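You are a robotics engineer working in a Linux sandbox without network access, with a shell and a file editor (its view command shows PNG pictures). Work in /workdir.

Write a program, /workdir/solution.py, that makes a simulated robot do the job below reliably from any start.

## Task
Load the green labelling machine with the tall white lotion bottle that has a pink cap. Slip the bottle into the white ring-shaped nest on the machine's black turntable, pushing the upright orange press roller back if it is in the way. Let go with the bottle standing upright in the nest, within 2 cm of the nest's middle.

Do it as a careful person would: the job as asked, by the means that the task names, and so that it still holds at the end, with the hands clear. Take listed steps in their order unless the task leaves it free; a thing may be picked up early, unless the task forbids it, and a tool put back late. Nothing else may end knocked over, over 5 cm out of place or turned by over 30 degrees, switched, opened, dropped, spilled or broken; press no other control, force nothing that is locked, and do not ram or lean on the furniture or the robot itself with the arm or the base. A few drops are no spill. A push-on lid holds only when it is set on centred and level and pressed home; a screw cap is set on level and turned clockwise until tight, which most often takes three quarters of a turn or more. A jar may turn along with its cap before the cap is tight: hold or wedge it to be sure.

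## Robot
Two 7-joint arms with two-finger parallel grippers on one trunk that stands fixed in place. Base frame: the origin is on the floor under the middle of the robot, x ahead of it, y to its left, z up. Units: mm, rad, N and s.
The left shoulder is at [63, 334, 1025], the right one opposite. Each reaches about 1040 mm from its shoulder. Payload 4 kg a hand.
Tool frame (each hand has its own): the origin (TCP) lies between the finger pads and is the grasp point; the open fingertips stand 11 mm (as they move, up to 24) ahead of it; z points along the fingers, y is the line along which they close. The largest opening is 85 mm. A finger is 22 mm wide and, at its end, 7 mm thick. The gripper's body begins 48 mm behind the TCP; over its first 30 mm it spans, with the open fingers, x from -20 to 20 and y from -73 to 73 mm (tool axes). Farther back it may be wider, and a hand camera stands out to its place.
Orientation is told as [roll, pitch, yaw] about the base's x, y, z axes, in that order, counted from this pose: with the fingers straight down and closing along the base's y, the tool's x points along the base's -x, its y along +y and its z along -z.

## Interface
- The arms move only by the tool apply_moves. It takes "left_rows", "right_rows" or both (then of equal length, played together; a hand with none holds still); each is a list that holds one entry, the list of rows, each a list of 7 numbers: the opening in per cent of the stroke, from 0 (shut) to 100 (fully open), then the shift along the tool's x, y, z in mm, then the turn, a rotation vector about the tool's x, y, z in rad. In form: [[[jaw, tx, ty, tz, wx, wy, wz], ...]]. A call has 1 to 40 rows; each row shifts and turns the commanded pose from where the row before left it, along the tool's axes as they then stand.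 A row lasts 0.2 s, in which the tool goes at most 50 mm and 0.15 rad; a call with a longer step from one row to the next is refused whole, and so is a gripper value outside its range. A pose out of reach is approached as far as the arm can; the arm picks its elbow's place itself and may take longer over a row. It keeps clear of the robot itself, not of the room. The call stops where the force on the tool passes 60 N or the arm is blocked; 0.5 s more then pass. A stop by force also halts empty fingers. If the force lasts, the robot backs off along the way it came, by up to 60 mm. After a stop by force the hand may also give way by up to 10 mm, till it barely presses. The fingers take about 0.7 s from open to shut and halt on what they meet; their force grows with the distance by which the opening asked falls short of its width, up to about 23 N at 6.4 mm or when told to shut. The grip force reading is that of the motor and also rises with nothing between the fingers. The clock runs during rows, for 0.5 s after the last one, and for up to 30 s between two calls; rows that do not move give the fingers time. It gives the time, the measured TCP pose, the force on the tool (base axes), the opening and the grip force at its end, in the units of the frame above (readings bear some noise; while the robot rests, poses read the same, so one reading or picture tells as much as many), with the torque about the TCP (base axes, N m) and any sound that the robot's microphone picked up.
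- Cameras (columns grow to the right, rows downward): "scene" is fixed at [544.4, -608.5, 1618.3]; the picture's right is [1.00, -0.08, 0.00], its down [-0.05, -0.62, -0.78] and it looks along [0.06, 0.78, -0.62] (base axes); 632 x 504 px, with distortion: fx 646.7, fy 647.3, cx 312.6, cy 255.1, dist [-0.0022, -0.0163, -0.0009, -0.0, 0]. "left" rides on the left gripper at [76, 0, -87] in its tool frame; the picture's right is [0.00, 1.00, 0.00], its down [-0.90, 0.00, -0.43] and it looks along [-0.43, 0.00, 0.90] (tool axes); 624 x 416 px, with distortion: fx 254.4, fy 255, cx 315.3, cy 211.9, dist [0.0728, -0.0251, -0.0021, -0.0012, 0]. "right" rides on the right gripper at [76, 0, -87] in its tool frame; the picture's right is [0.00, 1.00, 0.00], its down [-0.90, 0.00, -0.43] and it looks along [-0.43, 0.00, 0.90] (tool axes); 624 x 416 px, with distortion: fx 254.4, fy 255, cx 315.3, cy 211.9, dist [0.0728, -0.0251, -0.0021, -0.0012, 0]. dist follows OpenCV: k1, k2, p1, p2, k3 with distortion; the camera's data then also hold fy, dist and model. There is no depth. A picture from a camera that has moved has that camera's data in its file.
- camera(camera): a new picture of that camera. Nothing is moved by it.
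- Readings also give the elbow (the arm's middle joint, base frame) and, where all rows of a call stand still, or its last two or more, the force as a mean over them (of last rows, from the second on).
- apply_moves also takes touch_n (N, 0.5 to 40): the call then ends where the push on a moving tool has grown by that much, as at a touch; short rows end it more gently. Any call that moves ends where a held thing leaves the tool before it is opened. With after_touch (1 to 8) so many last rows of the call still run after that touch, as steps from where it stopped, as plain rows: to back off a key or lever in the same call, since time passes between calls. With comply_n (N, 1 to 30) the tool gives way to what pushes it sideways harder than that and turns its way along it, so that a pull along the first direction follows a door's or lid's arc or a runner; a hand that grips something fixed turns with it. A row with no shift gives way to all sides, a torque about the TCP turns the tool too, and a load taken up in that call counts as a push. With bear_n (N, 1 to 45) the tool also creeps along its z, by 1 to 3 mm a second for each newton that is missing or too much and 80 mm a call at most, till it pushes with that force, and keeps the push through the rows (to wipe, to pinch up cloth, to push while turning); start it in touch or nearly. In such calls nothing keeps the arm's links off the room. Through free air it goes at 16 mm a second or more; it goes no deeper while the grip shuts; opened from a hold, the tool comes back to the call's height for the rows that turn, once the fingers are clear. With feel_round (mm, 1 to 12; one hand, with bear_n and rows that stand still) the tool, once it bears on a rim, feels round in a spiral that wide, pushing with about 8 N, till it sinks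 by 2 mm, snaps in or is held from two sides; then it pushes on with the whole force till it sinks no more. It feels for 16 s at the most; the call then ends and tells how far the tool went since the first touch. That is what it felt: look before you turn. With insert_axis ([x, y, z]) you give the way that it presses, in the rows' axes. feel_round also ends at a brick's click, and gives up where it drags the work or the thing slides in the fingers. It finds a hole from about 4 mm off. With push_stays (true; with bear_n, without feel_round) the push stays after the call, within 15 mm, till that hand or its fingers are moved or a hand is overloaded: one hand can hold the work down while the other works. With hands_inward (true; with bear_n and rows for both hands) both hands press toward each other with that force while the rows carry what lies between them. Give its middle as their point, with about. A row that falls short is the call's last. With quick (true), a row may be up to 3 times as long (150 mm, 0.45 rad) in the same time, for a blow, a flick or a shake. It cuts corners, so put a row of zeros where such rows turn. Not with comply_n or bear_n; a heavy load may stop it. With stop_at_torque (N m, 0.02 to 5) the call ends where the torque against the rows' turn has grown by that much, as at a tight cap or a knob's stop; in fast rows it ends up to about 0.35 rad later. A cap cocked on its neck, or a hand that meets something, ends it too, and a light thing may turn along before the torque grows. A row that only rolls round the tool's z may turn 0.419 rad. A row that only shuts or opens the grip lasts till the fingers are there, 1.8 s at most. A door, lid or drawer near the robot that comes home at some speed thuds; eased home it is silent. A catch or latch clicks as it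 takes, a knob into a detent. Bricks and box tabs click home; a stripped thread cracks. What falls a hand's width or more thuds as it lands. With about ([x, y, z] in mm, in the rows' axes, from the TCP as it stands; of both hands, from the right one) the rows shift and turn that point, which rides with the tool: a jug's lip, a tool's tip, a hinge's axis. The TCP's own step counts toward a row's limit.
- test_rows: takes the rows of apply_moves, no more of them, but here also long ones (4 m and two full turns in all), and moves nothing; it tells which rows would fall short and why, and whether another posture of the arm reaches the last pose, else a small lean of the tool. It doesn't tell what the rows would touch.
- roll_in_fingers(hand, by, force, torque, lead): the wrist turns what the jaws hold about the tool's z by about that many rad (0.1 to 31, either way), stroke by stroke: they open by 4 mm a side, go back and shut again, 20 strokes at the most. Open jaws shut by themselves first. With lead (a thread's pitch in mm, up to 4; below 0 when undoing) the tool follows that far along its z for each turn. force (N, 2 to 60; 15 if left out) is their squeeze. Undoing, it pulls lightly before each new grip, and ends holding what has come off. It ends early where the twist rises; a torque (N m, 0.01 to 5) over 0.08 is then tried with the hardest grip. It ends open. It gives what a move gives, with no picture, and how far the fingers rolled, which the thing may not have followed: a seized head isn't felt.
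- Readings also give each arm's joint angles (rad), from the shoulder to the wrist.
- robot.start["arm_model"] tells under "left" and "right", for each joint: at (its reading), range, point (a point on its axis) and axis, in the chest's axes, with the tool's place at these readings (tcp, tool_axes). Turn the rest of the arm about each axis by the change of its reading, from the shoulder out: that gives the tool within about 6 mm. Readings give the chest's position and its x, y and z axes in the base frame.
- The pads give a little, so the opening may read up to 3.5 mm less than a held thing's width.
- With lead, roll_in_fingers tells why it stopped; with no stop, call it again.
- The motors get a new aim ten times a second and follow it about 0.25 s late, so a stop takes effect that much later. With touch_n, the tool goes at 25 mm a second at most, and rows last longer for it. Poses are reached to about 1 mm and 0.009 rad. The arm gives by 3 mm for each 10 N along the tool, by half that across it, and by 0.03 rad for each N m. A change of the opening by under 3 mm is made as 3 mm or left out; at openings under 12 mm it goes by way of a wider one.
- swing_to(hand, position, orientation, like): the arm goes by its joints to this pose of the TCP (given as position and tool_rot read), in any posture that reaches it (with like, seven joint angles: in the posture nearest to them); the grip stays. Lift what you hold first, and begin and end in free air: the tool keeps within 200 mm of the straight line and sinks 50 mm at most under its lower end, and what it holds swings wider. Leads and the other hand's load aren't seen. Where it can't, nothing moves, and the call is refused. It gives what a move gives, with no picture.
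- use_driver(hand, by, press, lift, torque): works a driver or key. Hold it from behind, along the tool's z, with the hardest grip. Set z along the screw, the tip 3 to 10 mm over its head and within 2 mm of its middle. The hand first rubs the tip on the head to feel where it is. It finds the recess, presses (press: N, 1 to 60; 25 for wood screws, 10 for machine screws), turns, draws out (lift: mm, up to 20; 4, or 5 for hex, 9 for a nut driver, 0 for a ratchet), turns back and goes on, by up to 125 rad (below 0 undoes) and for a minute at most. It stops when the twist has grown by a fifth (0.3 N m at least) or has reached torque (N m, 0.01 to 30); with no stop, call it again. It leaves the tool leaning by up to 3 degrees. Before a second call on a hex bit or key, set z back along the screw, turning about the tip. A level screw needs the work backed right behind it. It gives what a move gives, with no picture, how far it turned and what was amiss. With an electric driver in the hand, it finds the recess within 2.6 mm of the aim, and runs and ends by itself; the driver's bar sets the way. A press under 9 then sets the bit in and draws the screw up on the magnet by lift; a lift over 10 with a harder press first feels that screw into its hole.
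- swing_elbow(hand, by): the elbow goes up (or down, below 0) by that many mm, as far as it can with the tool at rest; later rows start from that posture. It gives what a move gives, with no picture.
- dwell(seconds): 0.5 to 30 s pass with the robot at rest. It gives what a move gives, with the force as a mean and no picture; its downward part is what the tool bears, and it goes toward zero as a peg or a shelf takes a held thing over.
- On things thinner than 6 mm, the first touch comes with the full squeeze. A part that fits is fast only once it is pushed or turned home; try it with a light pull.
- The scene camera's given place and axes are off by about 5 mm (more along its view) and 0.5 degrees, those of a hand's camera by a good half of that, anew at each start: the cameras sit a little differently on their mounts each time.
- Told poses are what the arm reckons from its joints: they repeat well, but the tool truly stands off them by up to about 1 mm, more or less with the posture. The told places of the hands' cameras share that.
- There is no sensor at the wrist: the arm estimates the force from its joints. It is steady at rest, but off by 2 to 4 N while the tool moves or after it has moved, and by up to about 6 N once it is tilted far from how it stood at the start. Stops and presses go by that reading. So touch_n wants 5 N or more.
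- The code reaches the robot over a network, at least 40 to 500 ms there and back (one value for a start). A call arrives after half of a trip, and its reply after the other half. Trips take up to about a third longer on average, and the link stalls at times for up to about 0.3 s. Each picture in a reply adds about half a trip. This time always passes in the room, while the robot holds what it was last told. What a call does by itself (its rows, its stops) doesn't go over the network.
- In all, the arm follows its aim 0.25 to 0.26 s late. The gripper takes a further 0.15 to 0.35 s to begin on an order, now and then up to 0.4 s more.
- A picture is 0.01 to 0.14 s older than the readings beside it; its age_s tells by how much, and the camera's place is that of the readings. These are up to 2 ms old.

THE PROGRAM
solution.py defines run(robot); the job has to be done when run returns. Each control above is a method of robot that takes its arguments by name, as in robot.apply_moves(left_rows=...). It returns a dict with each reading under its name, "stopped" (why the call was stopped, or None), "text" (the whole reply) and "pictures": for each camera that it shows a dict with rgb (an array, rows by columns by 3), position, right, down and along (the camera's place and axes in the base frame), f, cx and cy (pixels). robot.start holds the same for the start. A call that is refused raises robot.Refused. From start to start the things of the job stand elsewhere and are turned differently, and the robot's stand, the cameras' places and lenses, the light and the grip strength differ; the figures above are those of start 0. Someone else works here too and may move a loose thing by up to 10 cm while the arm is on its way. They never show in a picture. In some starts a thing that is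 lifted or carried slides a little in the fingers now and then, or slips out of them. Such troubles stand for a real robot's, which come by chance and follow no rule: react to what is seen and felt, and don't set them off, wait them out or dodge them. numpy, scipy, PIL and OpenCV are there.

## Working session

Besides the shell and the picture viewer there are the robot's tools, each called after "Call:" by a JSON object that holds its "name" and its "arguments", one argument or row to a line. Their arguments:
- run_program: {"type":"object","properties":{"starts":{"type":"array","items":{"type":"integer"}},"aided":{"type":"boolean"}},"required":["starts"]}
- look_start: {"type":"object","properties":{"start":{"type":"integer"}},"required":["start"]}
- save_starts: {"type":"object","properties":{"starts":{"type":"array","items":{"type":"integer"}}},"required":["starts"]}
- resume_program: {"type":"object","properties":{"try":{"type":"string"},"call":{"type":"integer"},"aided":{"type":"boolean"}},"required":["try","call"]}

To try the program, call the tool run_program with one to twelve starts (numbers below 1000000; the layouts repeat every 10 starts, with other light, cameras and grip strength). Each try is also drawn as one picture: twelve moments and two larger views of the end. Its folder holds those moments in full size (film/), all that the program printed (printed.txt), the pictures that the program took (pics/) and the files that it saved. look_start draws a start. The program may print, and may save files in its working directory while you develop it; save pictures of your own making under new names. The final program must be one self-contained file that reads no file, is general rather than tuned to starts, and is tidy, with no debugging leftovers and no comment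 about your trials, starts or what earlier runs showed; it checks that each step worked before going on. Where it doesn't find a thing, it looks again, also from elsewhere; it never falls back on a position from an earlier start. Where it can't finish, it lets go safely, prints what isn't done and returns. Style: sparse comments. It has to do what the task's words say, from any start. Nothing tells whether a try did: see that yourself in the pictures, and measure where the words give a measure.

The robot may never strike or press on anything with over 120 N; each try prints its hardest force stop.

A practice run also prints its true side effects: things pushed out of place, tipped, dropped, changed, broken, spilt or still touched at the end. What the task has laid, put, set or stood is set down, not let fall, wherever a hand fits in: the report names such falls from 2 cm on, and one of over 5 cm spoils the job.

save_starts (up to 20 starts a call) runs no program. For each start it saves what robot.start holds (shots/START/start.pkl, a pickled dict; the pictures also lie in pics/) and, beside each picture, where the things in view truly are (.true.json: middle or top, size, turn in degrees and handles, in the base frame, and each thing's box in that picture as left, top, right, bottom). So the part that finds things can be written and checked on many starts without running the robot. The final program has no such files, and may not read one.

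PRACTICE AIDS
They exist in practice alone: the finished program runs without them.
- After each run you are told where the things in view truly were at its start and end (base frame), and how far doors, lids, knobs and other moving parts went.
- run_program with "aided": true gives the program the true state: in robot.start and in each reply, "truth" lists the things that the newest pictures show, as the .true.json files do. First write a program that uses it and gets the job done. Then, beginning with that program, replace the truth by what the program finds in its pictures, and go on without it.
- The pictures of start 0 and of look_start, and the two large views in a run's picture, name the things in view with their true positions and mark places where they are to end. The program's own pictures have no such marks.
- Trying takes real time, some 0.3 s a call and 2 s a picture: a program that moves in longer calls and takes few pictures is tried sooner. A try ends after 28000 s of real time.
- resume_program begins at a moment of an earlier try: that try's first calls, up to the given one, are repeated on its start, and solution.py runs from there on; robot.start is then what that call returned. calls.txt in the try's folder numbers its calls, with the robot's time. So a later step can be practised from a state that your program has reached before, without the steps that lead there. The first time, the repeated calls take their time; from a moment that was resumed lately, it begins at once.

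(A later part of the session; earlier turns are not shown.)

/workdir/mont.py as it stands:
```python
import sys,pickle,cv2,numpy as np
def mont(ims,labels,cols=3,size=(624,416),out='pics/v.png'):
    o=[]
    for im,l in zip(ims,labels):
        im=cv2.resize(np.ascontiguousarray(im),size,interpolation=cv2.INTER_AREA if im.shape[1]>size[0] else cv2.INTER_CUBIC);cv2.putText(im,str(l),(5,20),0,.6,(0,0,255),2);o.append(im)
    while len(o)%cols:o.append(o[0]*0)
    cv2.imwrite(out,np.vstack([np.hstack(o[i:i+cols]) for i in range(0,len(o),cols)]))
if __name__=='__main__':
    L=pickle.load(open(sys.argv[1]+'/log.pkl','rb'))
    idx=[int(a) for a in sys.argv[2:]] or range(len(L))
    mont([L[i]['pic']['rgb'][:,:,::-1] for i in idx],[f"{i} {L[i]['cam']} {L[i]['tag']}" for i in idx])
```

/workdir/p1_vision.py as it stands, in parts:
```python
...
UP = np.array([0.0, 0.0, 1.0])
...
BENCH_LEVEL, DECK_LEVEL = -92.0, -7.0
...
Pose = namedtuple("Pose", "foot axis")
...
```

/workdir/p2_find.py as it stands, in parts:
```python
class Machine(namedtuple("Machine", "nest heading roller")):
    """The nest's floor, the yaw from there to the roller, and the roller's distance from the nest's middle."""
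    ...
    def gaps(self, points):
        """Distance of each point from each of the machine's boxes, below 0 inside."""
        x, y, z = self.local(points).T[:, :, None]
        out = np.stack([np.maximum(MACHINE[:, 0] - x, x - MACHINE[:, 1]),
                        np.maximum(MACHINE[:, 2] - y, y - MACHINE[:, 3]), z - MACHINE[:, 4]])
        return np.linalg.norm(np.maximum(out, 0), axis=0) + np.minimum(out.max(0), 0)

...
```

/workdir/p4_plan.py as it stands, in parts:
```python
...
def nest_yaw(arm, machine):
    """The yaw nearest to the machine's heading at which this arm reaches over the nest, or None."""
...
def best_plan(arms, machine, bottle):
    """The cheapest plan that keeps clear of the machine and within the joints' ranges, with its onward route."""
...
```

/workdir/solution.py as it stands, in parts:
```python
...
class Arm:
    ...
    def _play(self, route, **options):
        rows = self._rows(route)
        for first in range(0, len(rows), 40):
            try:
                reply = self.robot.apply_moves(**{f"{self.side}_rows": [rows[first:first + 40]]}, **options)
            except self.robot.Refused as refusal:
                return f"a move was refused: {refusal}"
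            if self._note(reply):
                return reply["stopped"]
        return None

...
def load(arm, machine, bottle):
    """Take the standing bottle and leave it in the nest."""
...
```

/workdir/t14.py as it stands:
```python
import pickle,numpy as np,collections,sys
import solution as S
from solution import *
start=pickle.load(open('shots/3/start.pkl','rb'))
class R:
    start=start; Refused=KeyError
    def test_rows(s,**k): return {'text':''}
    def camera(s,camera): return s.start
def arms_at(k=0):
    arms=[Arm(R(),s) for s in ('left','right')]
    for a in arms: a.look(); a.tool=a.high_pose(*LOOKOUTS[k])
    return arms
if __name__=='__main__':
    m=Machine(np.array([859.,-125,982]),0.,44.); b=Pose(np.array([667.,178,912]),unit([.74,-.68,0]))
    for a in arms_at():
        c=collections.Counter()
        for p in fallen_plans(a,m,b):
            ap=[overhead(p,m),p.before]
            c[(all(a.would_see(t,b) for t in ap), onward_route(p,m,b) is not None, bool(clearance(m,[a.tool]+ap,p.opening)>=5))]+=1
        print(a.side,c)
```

View /workdir/runs/019_start111/film.png

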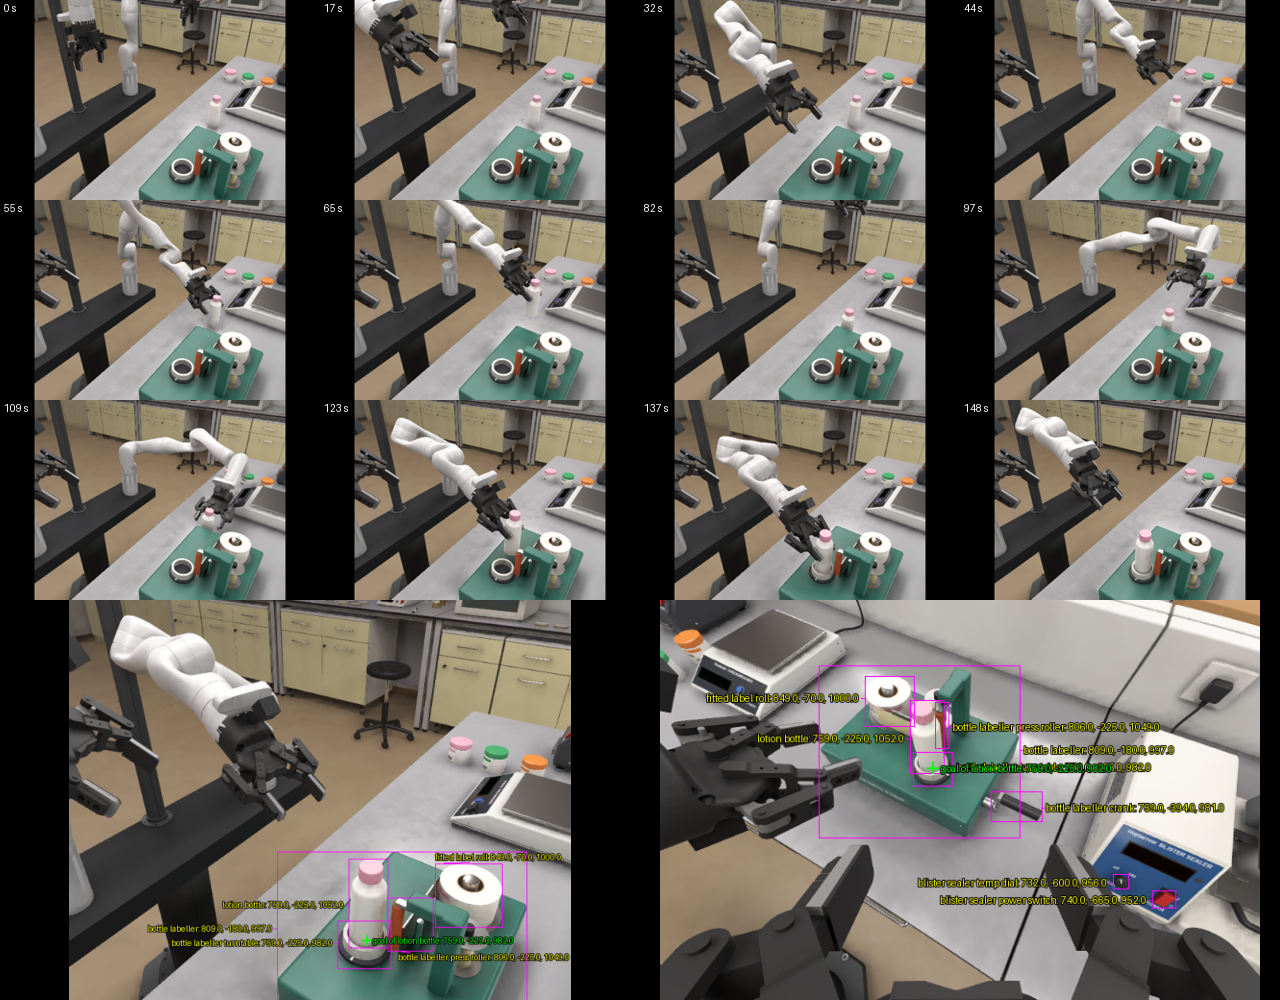

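Call:
{"name": "run_program", "arguments": {
  "starts": [230,341,452,563,674,785,896,907,1018,1129,2240,3352]
}}

```text
start 230: the program ran to its end; ended at 75 s after 52 calls; force stops 0; side effects: none; picture: runs/020_start230/film.png
truly, at the start (base frame, mm): lotion bottle middle [944.0, 210.0, 960.0], turned 65.0 degrees; bottle labeller turntable nest top [809.0, -125.0, 982.0], turned -90.0 degrees
truly, at the end (base frame, mm): lotion bottle middle [809.0, -125.0, 1052.0], turned 72.0 degrees; bottle labeller turntable nest top [809.0, -125.0, 982.0], turned -90.0 degrees; bottle labeller press roller middle [856.0, -125.0, 1049.0], slid to -0.0 (shut 0.0, open 26.0); bottle labeller turntable middle [809.0, -125.0, 982.0], turned to -0.0 degrees (shut 0.0, open 360.0); bottle labeller crank middle [809.0, -294.0, 981.0], turned to -0.0 degrees (shut 0.0, open 360.0); bottle labeller middle [859.0, -80.0, 997.0], turned -90.0 degrees; fitted label roll middle [899.0, 30.0, 1000.0], turned -90.0 degrees; blister sealer temp dial middle [782.0, -500.0, 956.0], turned to 0.0 degrees (shut 0.0, open 70.0); blister sealer power switch middle [790.0, -565.0, 952.0], turned to -0.0 degrees (shut 0.0, open 24.0)
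truly, parts that move: checkweigher power switch turns from 0 (shut) to 24 (open) degrees: -0 at the start, -0 to -0 on the way, -0 at the end; bottle labeller crank turns from 0 (shut) to 360 (open) degrees: -0 at the start, -0 to -0 on the way, -0 at the end; bottle labeller press roller slides from 0 (shut) to 26 (open) mm: -0 at the start, -0 to -0 on the way, -0 at the end; bottle labeller turntable turns from 0 (shut) to 360 (open) degrees: -0 at the start, -0 to -0 on the way, -0 at the end; blister sealer temp dial turns from 0 (shut) to 70 (open) degrees: 0 at the start, 0 to 0 on the way, 0 at the end; blister sealer power switch turns from 0 (shut) to 24 (open) degrees: -0 at the start, -0 to -0 on the way, -0 at the end; narrow labelling cabinet drawer slides from 0 (shut) to 360 (open) mm: 0 at the start, 0 to 0 on the way, 0 at the end; checkweigher tare key slides from 0 (shut) to 3 (open) mm: -0 at the start, -0 to -0 on the way, -0 at the end
Done: the bottle stands in the nest.

start 341: the program ran to its end; ended at 187 s after 111 calls; force stops 0; side effects: none; picture: runs/020_start341/film.png
truly, at the start (base frame, mm): lotion bottle middle [703.0, 135.0, 960.0], turned -66.0 degrees; bottle labeller turntable nest top [759.0, -225.0, 982.0], turned -90.0 degrees; cream pot middle [609.0, 580.0, 921.0], turned -90.0 degrees
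truly, at the end (base frame, mm): lotion bottle middle [759.0, -225.0, 1052.0], turned -42.0 degrees; bottle labeller turntable nest top [759.0, -225.0, 982.0], turned -90.0 degrees; bottle labeller press roller middle [806.0, -225.0, 1049.0], slid to -0.0 (shut 0.0, open 26.0); bottle labeller turntable middle [759.0, -225.0, 982.0], turned to -0.0 degrees (shut 0.0, open 360.0); bottle labeller middle [809.0, -180.0, 997.0], turned -90.0 degrees; bottle labeller crank middle [759.0, -394.0, 981.0], turned to -0.0 degrees (shut 0.0, open 360.0); fitted label roll middle [849.0, -70.0, 1000.0], turned -90.0 degrees; blister sealer temp dial middle [732.0, -600.0, 956.0], turned to 0.0 degrees (shut 0.0, open 70.0); blister sealer power switch middle [740.0, -665.0, 952.0], turned to -0.0 degrees (shut 0.0, open 24.0)
truly, parts that move: checkweigher power switch turns from 0 (shut) to 24 (open) degrees: -0 at the start, -0 to -0 on the way, -0 at the end; checkweigher tare key slides from 0 (shut) to 3 (open) mm: -0 at the start, -0 to -0 on the way, -0 at the end; bottle labeller press roller slides from 0 (shut) to 26 (open) mm: -0 at the start, -0 to -0 on the way, -0 at the end; bottle labeller turntable turns from 0 (shut) to 360 (open) degrees: -0 at the start, -0 to -0 on the way, -0 at the end; bottle labeller crank turns from 0 (shut) to 360 (open) degrees: -0 at the start, -0 to -0 on the way, -0 at the end; blister sealer temp dial turns from 0 (shut) to 70 (open) degrees: 0 at the start, 0 to 0 on the way, 0 at the end; blister sealer power switch turns from 0 (shut) to 24 (open) degrees: -0 at the start, -0 to -0 on the way, -0 at the end; narrow labelling cabinet drawer slides from 0 (shut) to 360 (open) mm: 0 at the start, 0 to 0 on the way, 0 at the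 end
Setback: the bottle slid too far in the fingers.
Setback: the bottle slid too far in the fingers.
Done: the bottle stands in the nest.

start 452: the program ran to its end; ended at 81 s after 52 calls; force stops 0; side effects: none; picture: runs/020_start452/film.png
truly, at the start (base frame, mm): lotion bottle middle [844.0, 218.0, 960.0], turned -164.0 degrees; bottle labeller turntable nest top [809.0, -125.0, 982.0], turned -90.0 degrees
truly, at the end (base frame, mm): lotion bottle middle [809.0, -124.0, 1052.0], turned -156.0 degrees; bottle labeller turntable nest top [809.0, -125.0, 982.0], turned -90.0 degrees; bottle labeller press roller middle [856.0, -125.0, 1049.0], slid to -0.0 (shut 0.0, open 26.0); bottle labeller turntable middle [809.0, -125.0, 982.0], turned to 0.0 degrees (shut 0.0, open 360.0); bottle labeller crank middle [809.0, -294.0, 981.0], turned to 0.0 degrees (shut 0.0, open 360.0); bottle labeller middle [859.0, -80.0, 997.0], turned -90.0 degrees; fitted label roll middle [899.0, 30.0, 1000.0], turned -90.0 degrees; blister sealer temp dial middle [782.0, -500.0, 956.0], turned to 0.0 degrees (shut 0.0, open 70.0); blister sealer power switch middle [790.0, -565.0, 952.0], turned to -0.0 degrees (shut 0.0, open 24.0)
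truly, parts that move: checkweigher power switch turns from 0 (shut) to 24 (open) degrees: -0 at the start, -0 to -0 on the way, -0 at the end; bottle labeller crank turns from 0 (shut) to 360 (open) degrees: -0 at the start, -0 to -0 on the way, 0 at the end; bottle labeller press roller slides from 0 (shut) to 26 (open) mm: -0 at the start, -0 to -0 on the way, -0 at the end; bottle labeller turntable turns from 0 (shut) to 360 (open) degrees: -0 at the start, -0 to -0 on the way, 0 at the end; blister sealer temp dial turns from 0 (shut) to 70 (open) degrees: 0 at the start, 0 to 0 on the way, 0 at the end; blister sealer power switch turns from 0 (shut) to 24 (open) degrees: -0 at the start, -0 to -0 on the way, -0 at the end; narrow labelling cabinet drawer slides from 0 (shut) to 360 (open) mm: 0 at the start, 0 to 0 on the way, 0 at the end; checkweigher tare key slides from 0 (shut) to 3 (open) mm: -0 at the start, -0 to -0 on the way, -0 at the end
Done: the bottle stands in the nest.

start 563: the program ran to its end; ended at 90 s after 54 calls; force stops 0; side effects: none; picture: runs/020_start563/film.png
truly, at the start (base frame, mm): lotion bottle middle [666.0, 180.0, 960.0], turned -30.0 degrees; bottle labeller turntable nest top [859.0, -125.0, 982.0], turned -90.0 degrees
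truly, at the end (base frame, mm): lotion bottle middle [859.0, -125.0, 1052.0], turned -77.0 degrees; bottle labeller turntable nest top [859.0, -125.0, 982.0], turned -90.0 degrees; bottle labeller press roller middle [906.0, -125.0, 1049.0], slid to -0.0 (shut 0.0, open 26.0); bottle labeller turntable middle [859.0, -125.0, 982.0], turned to 0.0 degrees (shut 0.0, open 360.0); bottle labeller crank middle [859.0, -294.0, 981.0], turned to 0.0 degrees (shut 0.0, open 360.0); bottle labeller middle [909.0, -80.0, 997.0], turned -90.0 degrees; fitted label roll middle [949.0, 30.0, 1000.0], turned -90.0 degrees; checkweigher power switch middle [847.0, 380.0, 932.0], turned to -0.0 degrees (shut 0.0, open 24.0); checkweigher tare key middle [847.0, 425.0, 932.0], slid to -0.0 (shut 0.0, open 3.0); blister sealer temp dial middle [832.0, -500.0, 956.0], turned to 0.0 degrees (shut 0.0, open 70.0)
truly, parts that move: bottle labeller crank turns from 0 (shut) to 360 (open) degrees: -0 at the start, -0 to -0 on the way, 0 at the end; bottle labeller turntable turns from 0 (shut) to 360 (open) degrees: -0 at the start, -0 to -0 on the way, 0 at the end; bottle labeller press roller slides from 0 (shut) to 26 (open) mm: -0 at the start, -0 to -0 on the way, -0 at the end; checkweigher power switch turns from 0 (shut) to 24 (open) degrees: -0 at the start, -0 to -0 on the way, -0 at the end; checkweigher tare key slides from 0 (shut) to 3 (open) mm: -0 at the start, -0 to -0 on the way, -0 at the end; blister sealer temp dial turns from 0 (shut) to 70 (open) degrees: 0 at the start, 0 to 0 on the way, 0 at the end; narrow labelling cabinet drawer slides from 0 (shut) to 360 (open) mm: 0 at the start, 0 to 0 on the way, 0 at the end; wide labelling cabinet right drawer slides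 from 0 (shut) to 360 (open) mm: 0 at the start, 0 to 0 on the way, 0 at the end
Done: the bottle stands in the nest.

start 674: the program ran to its end; ended at 80 s after 63 calls; force stops 0; side effects: none; picture: runs/020_start674/film.png
truly, at the start (base frame, mm): lotion bottle middle [724.0, 156.0, 960.0], turned 44.0 degrees; bottle labeller turntable nest top [809.0, -175.0, 982.0], turned -90.0 degrees
truly, at the end (base frame, mm): lotion bottle middle [809.0, -175.0, 1052.0], turned 48.0 degrees; bottle labeller turntable nest top [809.0, -175.0, 982.0], turned -90.0 degrees; bottle labeller press roller middle [856.0, -175.0, 1049.0], slid to -0.0 (shut 0.0, open 26.0); bottle labeller turntable middle [809.0, -175.0, 982.0], turned to 0.0 degrees (shut 0.0, open 360.0); bottle labeller middle [859.0, -130.0, 997.0], turned -90.0 degrees; bottle labeller crank middle [809.0, -344.0, 981.0], turned to 0.0 degrees (shut 0.0, open 360.0); fitted label roll middle [899.0, -20.0, 1000.0], turned -90.0 degrees; blister sealer temp dial middle [782.0, -550.0, 956.0], turned to 0.0 degrees (shut 0.0, open 70.0); blister sealer power switch middle [790.0, -615.0, 952.0], turned to -0.0 degrees (shut 0.0, open 24.0)
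truly, parts that move: checkweigher power switch turns from 0 (shut) to 24 (open) degrees: -0 at the start, -0 to -0 on the way, -0 at the end; checkweigher tare key slides from 0 (shut) to 3 (open) mm: -0 at the start, -0 to -0 on the way, -0 at the end; bottle labeller press roller slides from 0 (shut) to 26 (open) mm: -0 at the start, -0 to -0 on the way, -0 at the end; bottle labeller turntable turns from 0 (shut) to 360 (open) degrees: -0 at the start, -0 to -0 on the way, 0 at the end; bottle labeller crank turns from 0 (shut) to 360 (open) degrees: -0 at the start, -0 to -0 on the way, 0 at the end; blister sealer temp dial turns from 0 (shut) to 70 (open) degrees: 0 at the start, 0 to 0 on the way, 0 at the end; blister sealer power switch turns from 0 (shut) to 24 (open) degrees: -0 at the start, -0 to -0 on the way, -0 at the end; narrow labelling cabinet drawer slides from 0 (shut) to 360 (open) mm: 0 at the start, 0 to 0 on the way, 0 at the end
Done: the bottle stands in the nest.

start 785: the program ran to its end; ended at 79 s after 48 calls; force stops 0; side effects: none; picture: runs/020_start785/film.png
truly, at the start (base frame, mm): lotion bottle middle [640.0, 1.0, 960.0], turned -48.0 degrees; bottle labeller turntable nest top [809.0, -125.0, 982.0], turned -90.0 degrees
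truly, at the end (base frame, mm): lotion bottle middle [809.0, -124.0, 1052.0], turned -77.0 degrees; bottle labeller turntable nest top [809.0, -125.0, 982.0], turned -90.0 degrees; bottle labeller press roller middle [856.0, -125.0, 1049.0], slid to -0.0 (shut 0.0, open 26.0); bottle labeller turntable middle [809.0, -125.0, 982.0], turned to 0.0 degrees (shut 0.0, open 360.0); bottle labeller crank middle [809.0, -294.0, 981.0], turned to 0.0 degrees (shut 0.0, open 360.0); bottle labeller middle [859.0, -80.0, 997.0], turned -90.0 degrees; fitted label roll middle [899.0, 30.0, 1000.0], turned -90.0 degrees; checkweigher power switch middle [797.0, 380.0, 932.0], turned to -0.0 degrees (shut 0.0, open 24.0); checkweigher tare key middle [797.0, 425.0, 932.0], slid to -0.0 (shut 0.0, open 3.0); blister sealer temp dial middle [782.0, -500.0, 956.0], turned to 0.0 degrees (shut 0.0, open 70.0)
truly, parts that move: checkweigher power switch turns from 0 (shut) to 24 (open) degrees: -0 at the start, -0 to -0 on the way, -0 at the end; bottle labeller crank turns from 0 (shut) to 360 (open) degrees: -0 at the start, -0 to -0 on the way, 0 at the end; bottle labeller press roller slides from 0 (shut) to 26 (open) mm: -0 at the start, -0 to -0 on the way, -0 at the end; bottle labeller turntable turns from 0 (shut) to 360 (open) degrees: -0 at the start, -0 to -0 on the way, 0 at the end; checkweigher tare key slides from 0 (shut) to 3 (open) mm: -0 at the start, -0 to -0 on the way, -0 at the end; blister sealer temp dial turns from 0 (shut) to 70 (open) degrees: 0 at the start, 0 to 0 on the way, 0 at the end; narrow labelling cabinet drawer slides from 0 (shut) to 360 (open) mm: 0 at the start, 0 to 0 on the way, 0 at the end; narrow labelling cabinet key turns from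 0 (shut) to 90 (open) degrees: -0 at the start, -0 to -0 on the way, -0 at the end
Done: the bottle stands in the nest.

start 896: the program ran to its end; ended at 90 s after 48 calls; force stops 0; side effects: none; picture: runs/020_start896/film.png
truly, at the start (base frame, mm): lotion bottle middle [776.0, 158.0, 960.0], turned 61.0 degrees; bottle labeller turntable nest top [809.0, -225.0, 982.0], turned -90.0 degrees
truly, at the end (base frame, mm): lotion bottle middle [809.0, -226.0, 1052.0], turned 51.0 degrees; bottle labeller turntable nest top [809.0, -225.0, 982.0], turned -90.0 degrees; bottle labeller press roller middle [856.0, -225.0, 1049.0], slid to -0.0 (shut 0.0, open 26.0); bottle labeller turntable middle [809.0, -225.0, 982.0], turned to -0.0 degrees (shut 0.0, open 360.0); bottle labeller middle [859.0, -180.0, 997.0], turned -90.0 degrees; fitted label roll middle [899.0, -70.0, 1000.0], turned -90.0 degrees; bottle labeller crank middle [809.0, -394.0, 981.0], turned to -0.0 degrees (shut 0.0, open 360.0); blister sealer temp dial middle [782.0, -600.0, 956.0], turned to 0.0 degrees (shut 0.0, open 70.0)
truly, parts that move: checkweigher power switch turns from 0 (shut) to 24 (open) degrees: -0 at the start, -0 to -0 on the way, -0 at the end; checkweigher tare key slides from 0 (shut) to 3 (open) mm: -0 at the start, -0 to -0 on the way, -0 at the end; bottle labeller press roller slides from 0 (shut) to 26 (open) mm: -0 at the start, -0 to -0 on the way, -0 at the end; bottle labeller turntable turns from 0 (shut) to 360 (open) degrees: -0 at the start, -0 to -0 on the way, -0 at the end; bottle labeller crank turns from 0 (shut) to 360 (open) degrees: -0 at the start, -0 to -0 on the way, -0 at the end; blister sealer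 temp dial turns from 0 (shut) to 70 (open) degrees: 0 at the start, 0 to 0 on the way, 0 at the end; narrow labelling cabinet drawer slides from 0 (shut) to 360 (open) mm: 0 at the start, 0 to 0 on the way, 0 at the end; checkweigher platter slides from 0 (shut) to 5 (open) mm: 0.5 at the start, 0.5 to 0.5 on the way, 0.5 at the end
Done: the bottle stands in the nest.

start 907: the program ran to its end; ended at 69 s after 48 calls; force stops 0; side effects: none; picture: runs/020_start907/film.png
truly, at the start (base frame, mm): lotion bottle middle [638.0, -61.0, 960.0], turned 53.0 degrees; bottle labeller turntable nest top [809.0, -225.0, 982.0], turned -90.0 degrees
truly, at the end (base frame, mm): lotion bottle middle [809.0, -224.0, 1052.0], turned 45.0 degrees; bottle labeller turntable nest top [809.0, -225.0, 982.0], turned -90.0 degrees; bottle labeller press roller middle [856.0, -225.0, 1049.0], slid to -0.0 (shut 0.0, open 26.0); bottle labeller turntable middle [809.0, -225.0, 982.0], turned to -0.0 degrees (shut 0.0, open 360.0); bottle labeller crank middle [809.0, -394.0, 981.0], turned to -0.0 degrees (shut 0.0, open 360.0); bottle labeller middle [859.0, -180.0, 997.0], turned -90.0 degrees; fitted label roll middle [899.0, -70.0, 1000.0], turned -90.0 degrees; cream pot middle [659.0, 580.0, 921.0], turned -90.0 degrees; checkweigher tare key middle [797.0, 325.0, 932.0], slid to -0.0 (shut 0.0, open 3.0); checkweigher power switch middle [797.0, 280.0, 932.0], turned to -0.0 degrees (shut 0.0, open 24.0); cream pot middle [759.0, 580.0, 921.0], turned -90.0 degrees; blister sealer temp dial middle [782.0, -600.0, 956.0], turned to 0.0 degrees (shut 0.0, open 70.0)
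truly, parts that move: checkweigher power switch turns from 0 (shut) to 24 (open) degrees: -0 at the start, -0 to -0 on the way, -0 at the end; checkweigher tare key slides from 0 (shut) to 3 (open) mm: -0 at the start, -0 to -0 on the way, -0 at the end; bottle labeller press roller slides from 0 (shut) to 26 (open) mm: -0 at the start, -0 to -0 on the way, -0 at the end; bottle labeller turntable turns from 0 (shut) to 360 (open) degrees: -0 at the start, -0 to -0 on the way, -0 at the end; bottle labeller crank turns from 0 (shut) to 360 (open) degrees: -0 at the start, -0 to -0 on the way, -0 at the end; blister sealer temp dial turns from 0 (shut) to 70 (open) degrees: 0 at the start, 0 to 0 on the way, 0 at the end; narrow labelling cabinet drawer slides from 0 (shut) to 360 (open) mm: 0 at the start, 0 to 0 on the way, 0 at the end; narrow labelling cabinet key turns from 0 (shut) to 90 (open) degrees: -0 at the start, -0 to -0 on the way, -0 at the end
Done: the bottle stands in the nest.

start 1018: the program ran to its end; ended at 101 s after 49 calls; force stops 0; side effects: none; picture: runs/020_start1018/film.png
truly, at the start (base frame, mm): lotion bottle middle [815.0, 141.0, 960.0], turned 70.0 degrees; bottle labeller turntable nest top [759.0, -125.0, 982.0], turned -90.0 degrees; bottle labeller turntable middle [759.0, -125.0, 982.0], turned to -0.0 degrees (shut 0.0, open 360.0)
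truly, at the end (base frame, mm): lotion bottle middle [760.0, -125.0, 1052.0], turned 128.0 degrees; bottle labeller turntable nest top [759.0, -125.0, 982.0], turned -90.0 degrees; bottle labeller press roller middle [806.0, -125.0, 1049.0], slid to -0.0 (shut 0.0, open 26.0); bottle labeller turntable middle [759.0, -125.0, 982.0], turned to -0.0 degrees (shut 0.0, open 360.0); bottle labeller crank middle [759.0, -294.0, 981.0], turned to -0.0 degrees (shut 0.0, open 360.0); bottle labeller middle [809.0, -80.0, 997.0], turned -90.0 degrees; fitted label roll middle [849.0, 30.0, 1000.0], turned -90.0 degrees; blister sealer power switch middle [740.0, -565.0, 952.0], turned to -0.0 degrees (shut 0.0, open 24.0)
truly, parts that move: bottle labeller turntable turns from 0 (shut) to 360 (open) degrees: -0 at the start, -0 to -0 on the way, -0 at the end; checkweigher power switch turns from 0 (shut) to 24 (open) degrees: -0 at the start, -0 to -0 on the way, -0 at the end; checkweigher tare key slides from 0 (shut) to 3 (open) mm: -0 at the start, -0 to -0 on the way, -0 at the end; bottle labeller crank turns from 0 (shut) to 360 (open) degrees: -0 at the start, -0 to -0 on the way, -0 at the end; bottle labeller press roller slides from 0 (shut) to 26 (open) mm: -0 at the start, -0 to -0 on the way, -0 at the end; blister sealer temp dial turns from 0 (shut) to 70 (open) degrees: 0 at the start, 0 to 0 on the way, 0 at the end; blister sealer power switch turns from 0 (shut) to 24 (open) degrees: -0 at the start, -0 to -0 on the way, -0 at the end; narrow labelling cabinet drawer slides from 0 (shut) to 360 (open) mm: 0 at the start, 0 to 0 on the way, 0 at the end
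Done: the bottle stands in the nest.

start 1129: the program ran to its end; ended at 85 s after 54 calls; force stops 0; side effects: none; picture: runs/020_start1129/film.png
truly, at the start (base frame, mm): lotion bottle middle [595.0, -57.0, 960.0], turned -171.0 degrees; bottle labeller turntable nest top [809.0, -225.0, 982.0], turned -90.0 degrees
truly, at the end (base frame, mm): lotion bottle middle [810.0, -225.0, 1052.0], turned -171.0 degrees; bottle labeller turntable nest top [809.0, -225.0, 982.0], turned -90.0 degrees; bottle labeller press roller middle [856.0, -225.0, 1049.0], slid to -0.0 (shut 0.0, open 26.0); bottle labeller turntable middle [809.0, -225.0, 982.0], turned to 0.0 degrees (shut 0.0, open 360.0); bottle labeller crank middle [809.0, -394.0, 981.0], turned to 0.0 degrees (shut 0.0, open 360.0); bottle labeller middle [859.0, -180.0, 997.0], turned -90.0 degrees; fitted label roll middle [899.0, -70.0, 1000.0], turned -90.0 degrees; cream pot middle [659.0, 580.0, 921.0], turned -90.0 degrees; checkweigher tare key middle [797.0, 325.0, 932.0], slid to -0.0 (shut 0.0, open 3.0); checkweigher power switch middle [797.0, 280.0, 932.0], turned to -0.0 degrees (shut 0.0, open 24.0); cream pot middle [759.0, 580.0, 921.0], turned -90.0 degrees; blister sealer temp dial middle [782.0, -600.0, 956.0], turned to 0.0 degrees (shut 0.0, open 70.0)
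truly, parts that move: bottle labeller press roller slides from 0 (shut) to 26 (open) mm: -0 at the start, -0 to -0 on the way, -0 at the end; bottle labeller turntable turns from 0 (shut) to 360 (open) degrees: -0 at the start, -0 to -0 on the way, 0 at the end; bottle labeller crank turns from 0 (shut) to 360 (open) degrees: -0 at the start, -0 to -0 on the way, 0 at the end; checkweigher power switch turns from 0 (shut) to 24 (open) degrees: -0 at the start, -0 to -0 on the way, -0 at the end; checkweigher tare key slides from 0 (shut) to 3 (open) mm: -0 at the start, -0 to -0 on the way, -0 at the end; blister sealer temp dial turns from 0 (shut) to 70 (open) degrees: 0 at the start, 0 to 0 on the way, 0 at the end; narrow labelling cabinet drawer slides from 0 (shut) to 360 (open) mm: 0 at the start, 0 to 0 on the way, 0 at the end; narrow labelling cabinet key turns from 0 (shut) to 90 (open) degrees: -0 at the start, -0 to -0 on the way, -0 at the end
Done: the bottle stands in the nest.

start 2240: the program ran to its end; ended at 82 s after 52 calls; force stops 0; side effects: none; picture: runs/020_start2240/film.png
truly, at the start (base frame, mm): lotion bottle middle [944.0, 210.0, 960.0], turned 65.0 degrees; bottle labeller turntable nest top [809.0, -125.0, 982.0], turned -90.0 degrees
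truly, at the end (base frame, mm): lotion bottle middle [809.0, -126.0, 1052.0], turned 78.0 degrees; bottle labeller turntable nest top [809.0, -125.0, 982.0], turned -90.0 degrees; bottle labeller press roller middle [856.0, -125.0, 1049.0], slid to -0.0 (shut 0.0, open 26.0); bottle labeller turntable middle [809.0, -125.0, 982.0], turned to -0.0 degrees (shut 0.0, open 360.0); bottle labeller crank middle [809.0, -294.0, 981.0], turned to -0.0 degrees (shut 0.0, open 360.0); bottle labeller middle [859.0, -80.0, 997.0], turned -90.0 degrees; fitted label roll middle [899.0, 30.0, 1000.0], turned -90.0 degrees; blister sealer temp dial middle [782.0, -500.0, 956.0], turned to 0.0 degrees (shut 0.0, open 70.0); blister sealer power switch middle [790.0, -565.0, 952.0], turned to -0.0 degrees (shut 0.0, open 24.0)
truly, parts that move: checkweigher power switch turns from 0 (shut) to 24 (open) degrees: -0 at the start, -0 to -0 on the way, -0 at the end; bottle labeller crank turns from 0 (shut) to 360 (open) degrees: -0 at the start, -0 to -0 on the way, -0 at the end; bottle labeller press roller slides from 0 (shut) to 26 (open) mm: -0 at the start, -0 to -0 on the way, -0 at the end; bottle labeller turntable turns from 0 (shut) to 360 (open) degrees: -0 at the start, -0 to -0 on the way, -0 at the end; blister sealer temp dial turns from 0 (shut) to 70 (open) degrees: 0 at the start, 0 to 0 on the way, 0 at the end; blister sealer power switch turns from 0 (shut) to 24 (open) degrees: -0 at the start, -0 to -0 on the way, -0 at the end; narrow labelling cabinet drawer slides from 0 (shut) to 360 (open) mm: 0 at the start, 0 to 0 on the way, 0 at the end; checkweigher tare key slides from 0 (shut) to 3 (open) mm: -0 at the start, -0 to -0 on the way, -0 at the end
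Done: the bottle stands in the nest.

start 3352: the program ran to its end; ended at 87 s after 53 calls; force stops 0; side effects: none; picture: runs/020_start3352/film.png
truly, at the start (base frame, mm): lotion bottle middle [844.0, 218.0, 960.0], turned -164.0 degrees; bottle labeller turntable nest top [809.0, -125.0, 982.0], turned -90.0 degrees
truly, at the end (base frame, mm): lotion bottle middle [808.0, -125.0, 1052.0], turned -157.0 degrees; bottle labeller turntable nest top [809.0, -125.0, 982.0], turned -90.0 degrees; bottle labeller press roller middle [856.0, -125.0, 1049.0], slid to -0.0 (shut 0.0, open 26.0); bottle labeller turntable middle [809.0, -125.0, 982.0], turned to -0.0 degrees (shut 0.0, open 360.0); bottle labeller crank middle [809.0, -294.0, 981.0], turned to -0.0 degrees (shut 0.0, open 360.0); bottle labeller middle [859.0, -80.0, 997.0], turned -90.0 degrees; fitted label roll middle [899.0, 30.0, 1000.0], turned -90.0 degrees; blister sealer temp dial middle [782.0, -500.0, 956.0], turned to 0.0 degrees (shut 0.0, open 70.0); blister sealer power switch middle [790.0, -565.0, 952.0], turned to -0.0 degrees (shut 0.0, open 24.0)
truly, parts that move: checkweigher power switch turns from 0 (shut) to 24 (open) degrees: -0 at the start, -0 to -0 on the way, -0 at the end; bottle labeller crank turns from 0 (shut) to 360 (open) degrees: -0 at the start, -0 to -0 on the way, -0 at the end; bottle labeller press roller slides from 0 (shut) to 26 (open) mm: -0 at the start, -0 to -0 on the way, -0 at the end; bottle labeller turntable turns from 0 (shut) to 360 (open) degrees: -0 at the start, -0 to -0 on the way, -0 at the end; blister sealer temp dial turns from 0 (shut) to 70 (open) degrees: 0 at the start, 0 to 0 on the way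, 0 at the end; blister sealer power switch turns from 0 (shut) to 24 (open) degrees: -0 at the start, -0 to -0 on the way, -0 at the end; narrow labelling cabinet drawer slides from 0 (shut) to 360 (open) mm: 0 at the start, 0 to 0 on the way, 0 at the end; checkweigher tare key slides from 0 (shut) to 3 (open) mm: -0 at the start, -0 to -0 on the way, -0 at the end
Done: the bottle stands in the nest.
```

View /workdir/runs/020_start341/film.png

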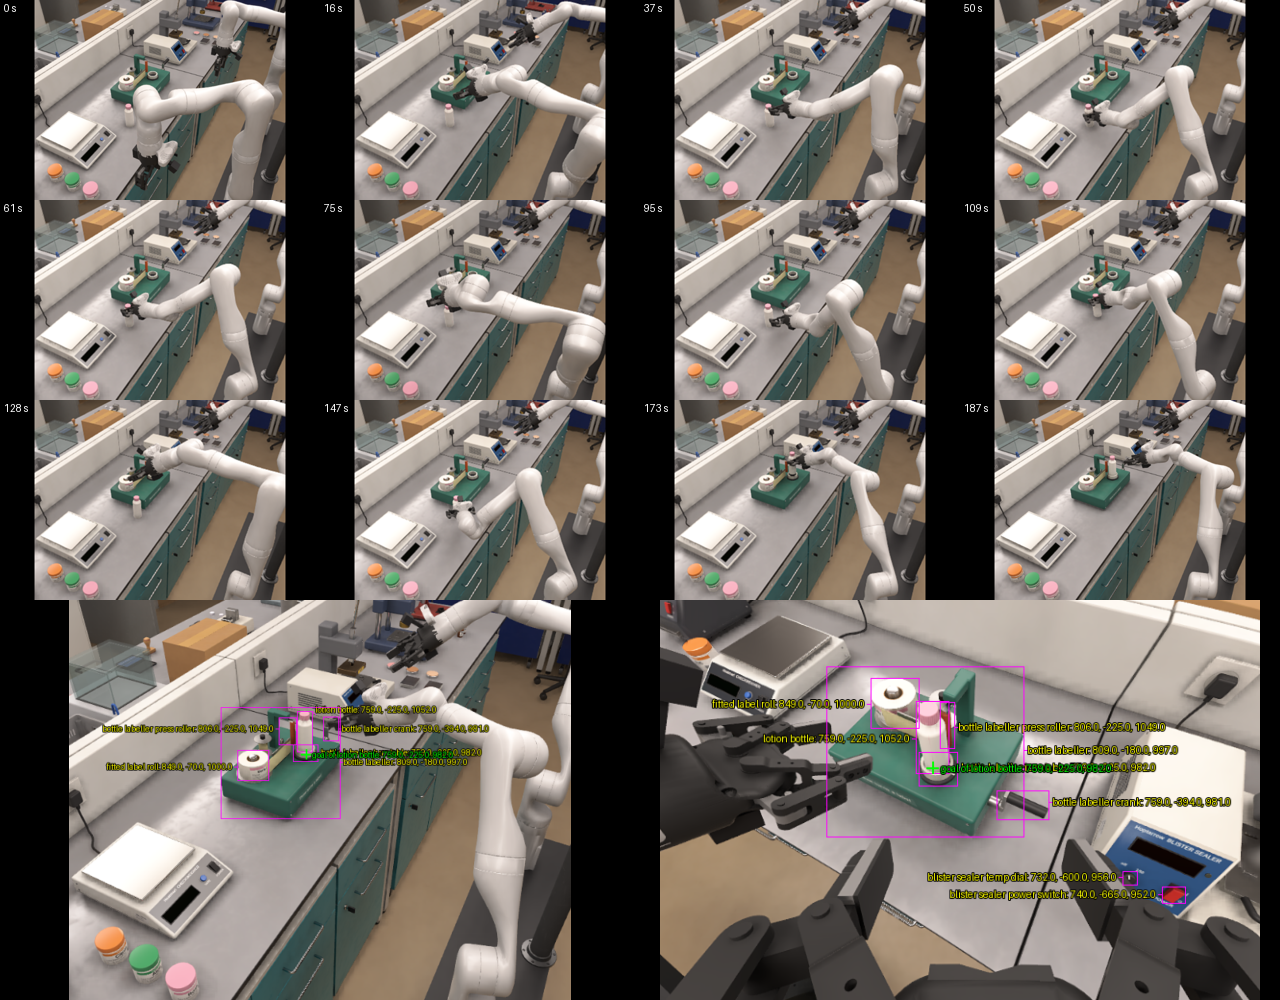

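```bash
cd /workdir && cp solution.py good_020.py && cat runs/020_start674/calls.txt | tr '\n' ';' | sed 's/apply_moves/mv/g; s/camera/cam/g'; echo; python - <<'E'
import cv2,glob,json
from mont import mont
fs=sorted(glob.glob('runs/020_start674/pics/*.png'))[3:]
for f in fs: print(f[-13:-4], json.load(open(f[:-3]+'json'))['position'],end='; ')
mont([cv2.imread(f) for f in fs],[f.split('/')[-1][:-4] for f in fs],cols=5,size=(312,208))
E
```

```text
1 8.0 s swing_to;2 15.8 s swing_to;3 15.9 s cam;4 16.0 s cam;5 16.7 s test_rows;6 18.5 s mv;7 22.2 s mv;8 22.3 s cam;9 23.6 s mv;10 23.6 s cam;11 25.1 s mv;12 26.1 s mv;13 26.3 s test_rows;14 29.8 s mv;15 29.8 s cam;16 30.1 s test_rows;17 30.9 s mv;18 31.0 s cam;19 35.2 s mv;20 35.3 s cam;21 39.1 s mv;22 39.2 s cam;23 40.1 s mv;24 44.3 s mv;25 44.4 s cam;26 46.4 s mv;27 46.5 s cam;28 48.1 s mv;29 48.2 s cam;30 49.7 s mv;31 49.8 s cam;32 51.3 s mv;33 51.4 s cam;34 53.3 s mv;35 53.5 s cam;36 55.3 s mv;37 55.4 s cam;38 57.3 s mv;39 57.4 s cam;40 59.2 s mv;41 59.2 s cam;42 63.0 s mv;43 63.1 s cam;44 64.4 s mv;45 64.5 s cam;46 65.4 s mv;47 65.4 s cam;48 66.3 s mv;49 66.4 s cam;50 67.3 s mv;51 67.3 s cam;52 68.2 s mv;53 68.3 s cam;54 69.2 s mv;55 69.3 s cam;56 72.4 s mv;57 72.4 s cam;58 75.2 s mv;59 76.9 s mv;60 77.9 s mv;61 78.0 s cam;62 79.5 s mv;63 80.2 s mv;
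/005_left [507.7, 257.7, 1372.8]; 006_right [508.5, -258.6, 1374.1]; /011_left [697.1, -155.7, 1269.5]; /013_left [732.4, -164.4, 1207.9]; /019_left [600.1, 187.1, 1263.6]; /022_left [597.2, 191.4, 1262.6]; /025_left [597.2, 191.6, 1181.8]; /027_left [597.8, 191.2, 1111.5]; /031_left [669.2, 171.5, 1080.2]; /033_left [669.0, 171.6, 1080.6]; /035_left [669.5, 172.1, 1101.9]; /038_left [669.9, 171.8, 1120.3]; /040_left [683.1, 112.2, 1122.9]; /042_left [682.0, 112.0, 1207.5]; /045_left [708.2, 8.0, 1206.9]; /047_left [736.8, -96.2, 1213.6]; /049_left [737.6, -94.6, 1242.3]; /052_left [754.0, -165.5, 1240.3]; /054_left [753.2, -165.8, 1226.2]; /056_left [754.7, -166.1, 1226.1]; /058_left [752.8, -165.9, 1226.1]; /060_left [754.6, -166.6, 1227.5]; /063_left [753.8, -164.7, 1225.4]; /065_left [753.2, -165.8, 1224.9]; /067_left [752.8, -166.1, 1199.5]; /072_left [659.6, -153.5, 1217.8]; 
```

View /workdir/pics/v.png

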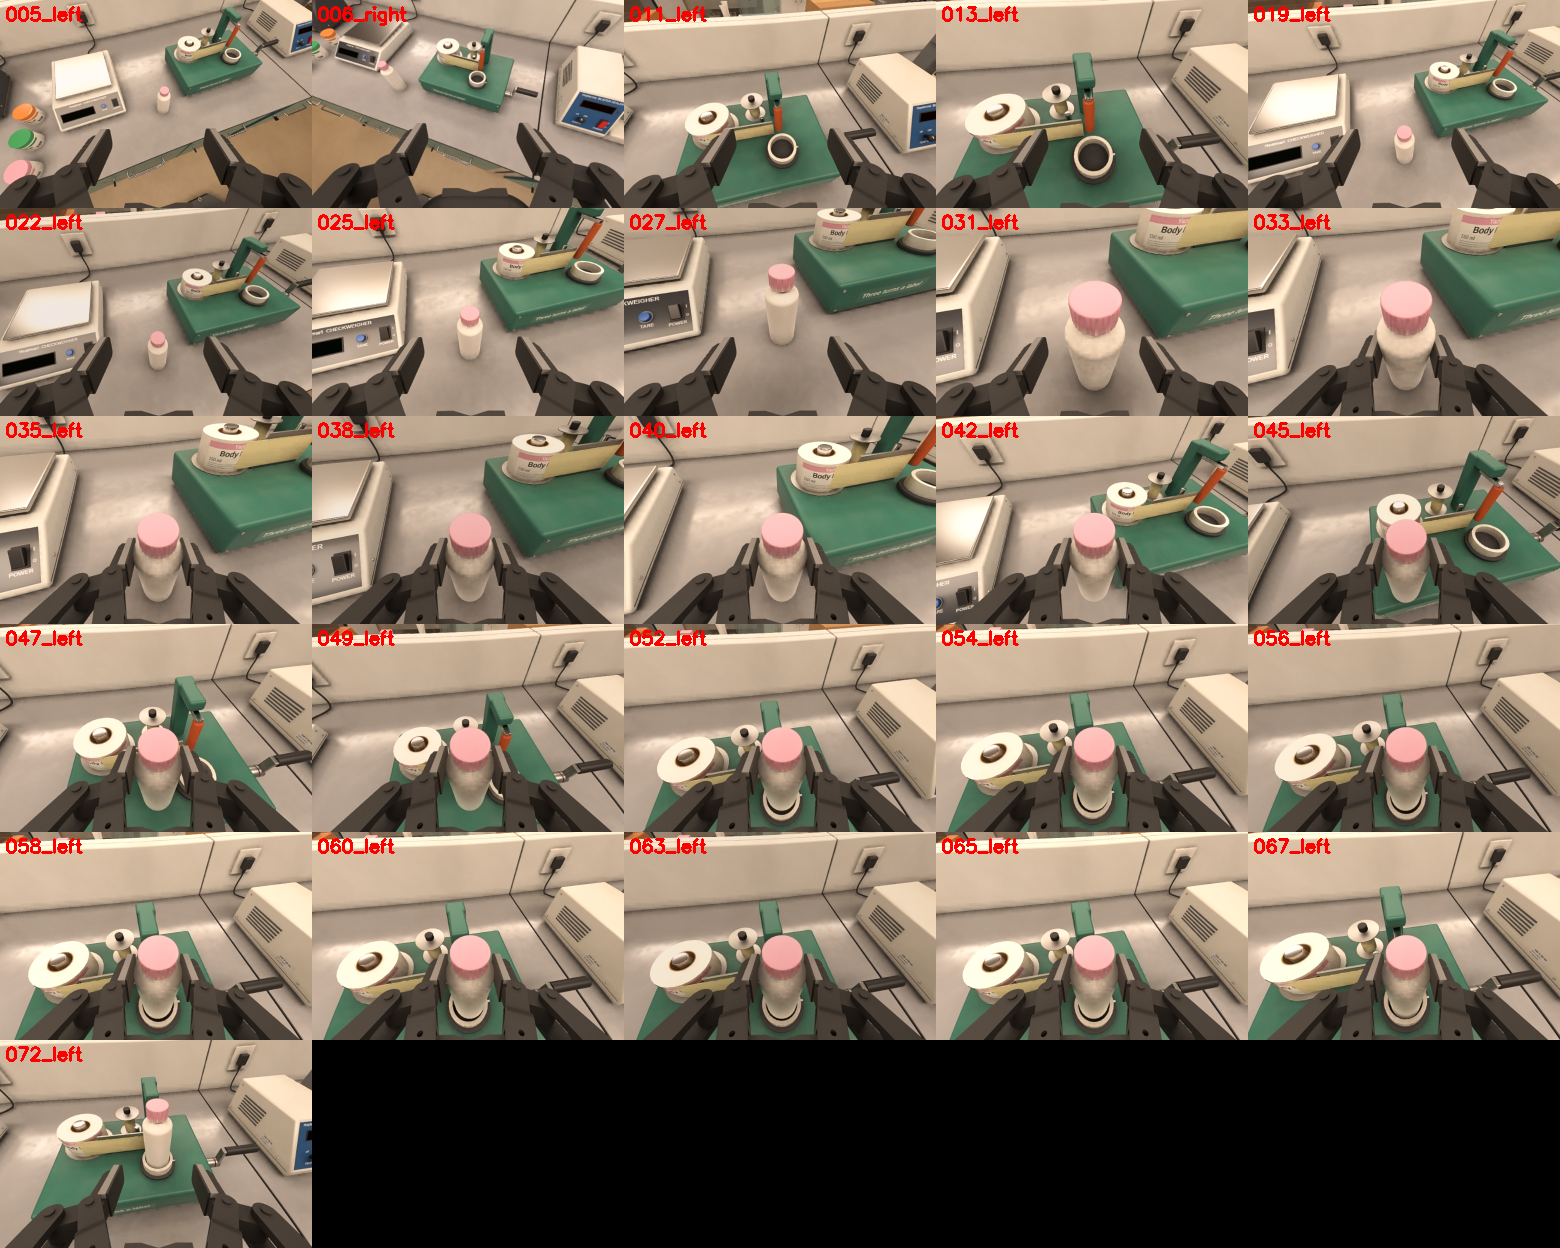

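```bash
cd /workdir && cat > t20.py <<'E'
from t14 import *
np.set_printoptions(precision=2,suppress=True)
arms=arms_at()
for nx in (759,809,859,909):
    print(nx,[[None if (y:=nest_yaw(a,Machine(np.array([nx,ny,982.]),0.,44.))) is None else round(np.degrees(y)) for a in arms] for ny in (-75,-125,-175,-225,-275,-325)])
for nest in ([859,-225,982.],[809,-225,982.],[859,-125,982.]):
    m=Machine(np.array(nest),0.,44.); print(nest)
    for dx in range(235,-230,-50):
        row=''
        for dy in range(-100,480,40):
            b=Pose(m.nest+[dx,dy,BENCH_LEVEL],UP)
            if m.gaps(b.foot).min()<24: row+='#'; continue
            try: row+=best_plan(arms,m,b)[0].arm.side[0]
            except Setback: row+='.'
        print(dx,row,sep='\t')
E
time python t20.py
```

```text
759 [[0, 0], [0, 0], [0, 0], [-12, 0], [-27, 0], [None, 0]]
809 [[0, 0], [0, 0], [-9, 0], [-27, 0], [None, 0], [None, 0]]
859 [[0, 0], [-12, 0], [None, 0], [None, 0], [None, 0], [None, 0]]
909 [[-24, 0], [None, 0], [None, 0], [None, 0], [None, 0], [None, 0]]
[859, -225, 982.0]
235	...............
185	#########......
135	#########......
85	#########.rrr..
35	#########.rrrrr
-15	#########rrrrrr
-65	#########rrrrrr
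-115	rrrrrrrrrrrrrrr
-165	rrrrrrrrrrrrrrr
-215	rrrrrrrrrrrrrrr
[809, -225, 982.0]
235	..........lllll
185	#########llllll
135	#########llllll
85	#########llrrll
35	#########llrrll
-15	#########llrrll
-65	#########lrrrll
-115	rrrrrrrrrrrrrrr
-165	rrrrrrrrrrrrrrr
-215	rrrrrrrrrrrrrrr
[859, -125, 982.0]
235	...............
185	#########.lllll
135	#########.lllll
85	#########llllll
35	#########llllll
-15	#########llllll
-65	#########llllll
-115	rrrrrrrllllllll
-165	rrrrrrrrlllllll
-215	rrrrrrrrrrrrlll
real	0m38.685s
user	0m38.536s
sys	0m0.060s
```

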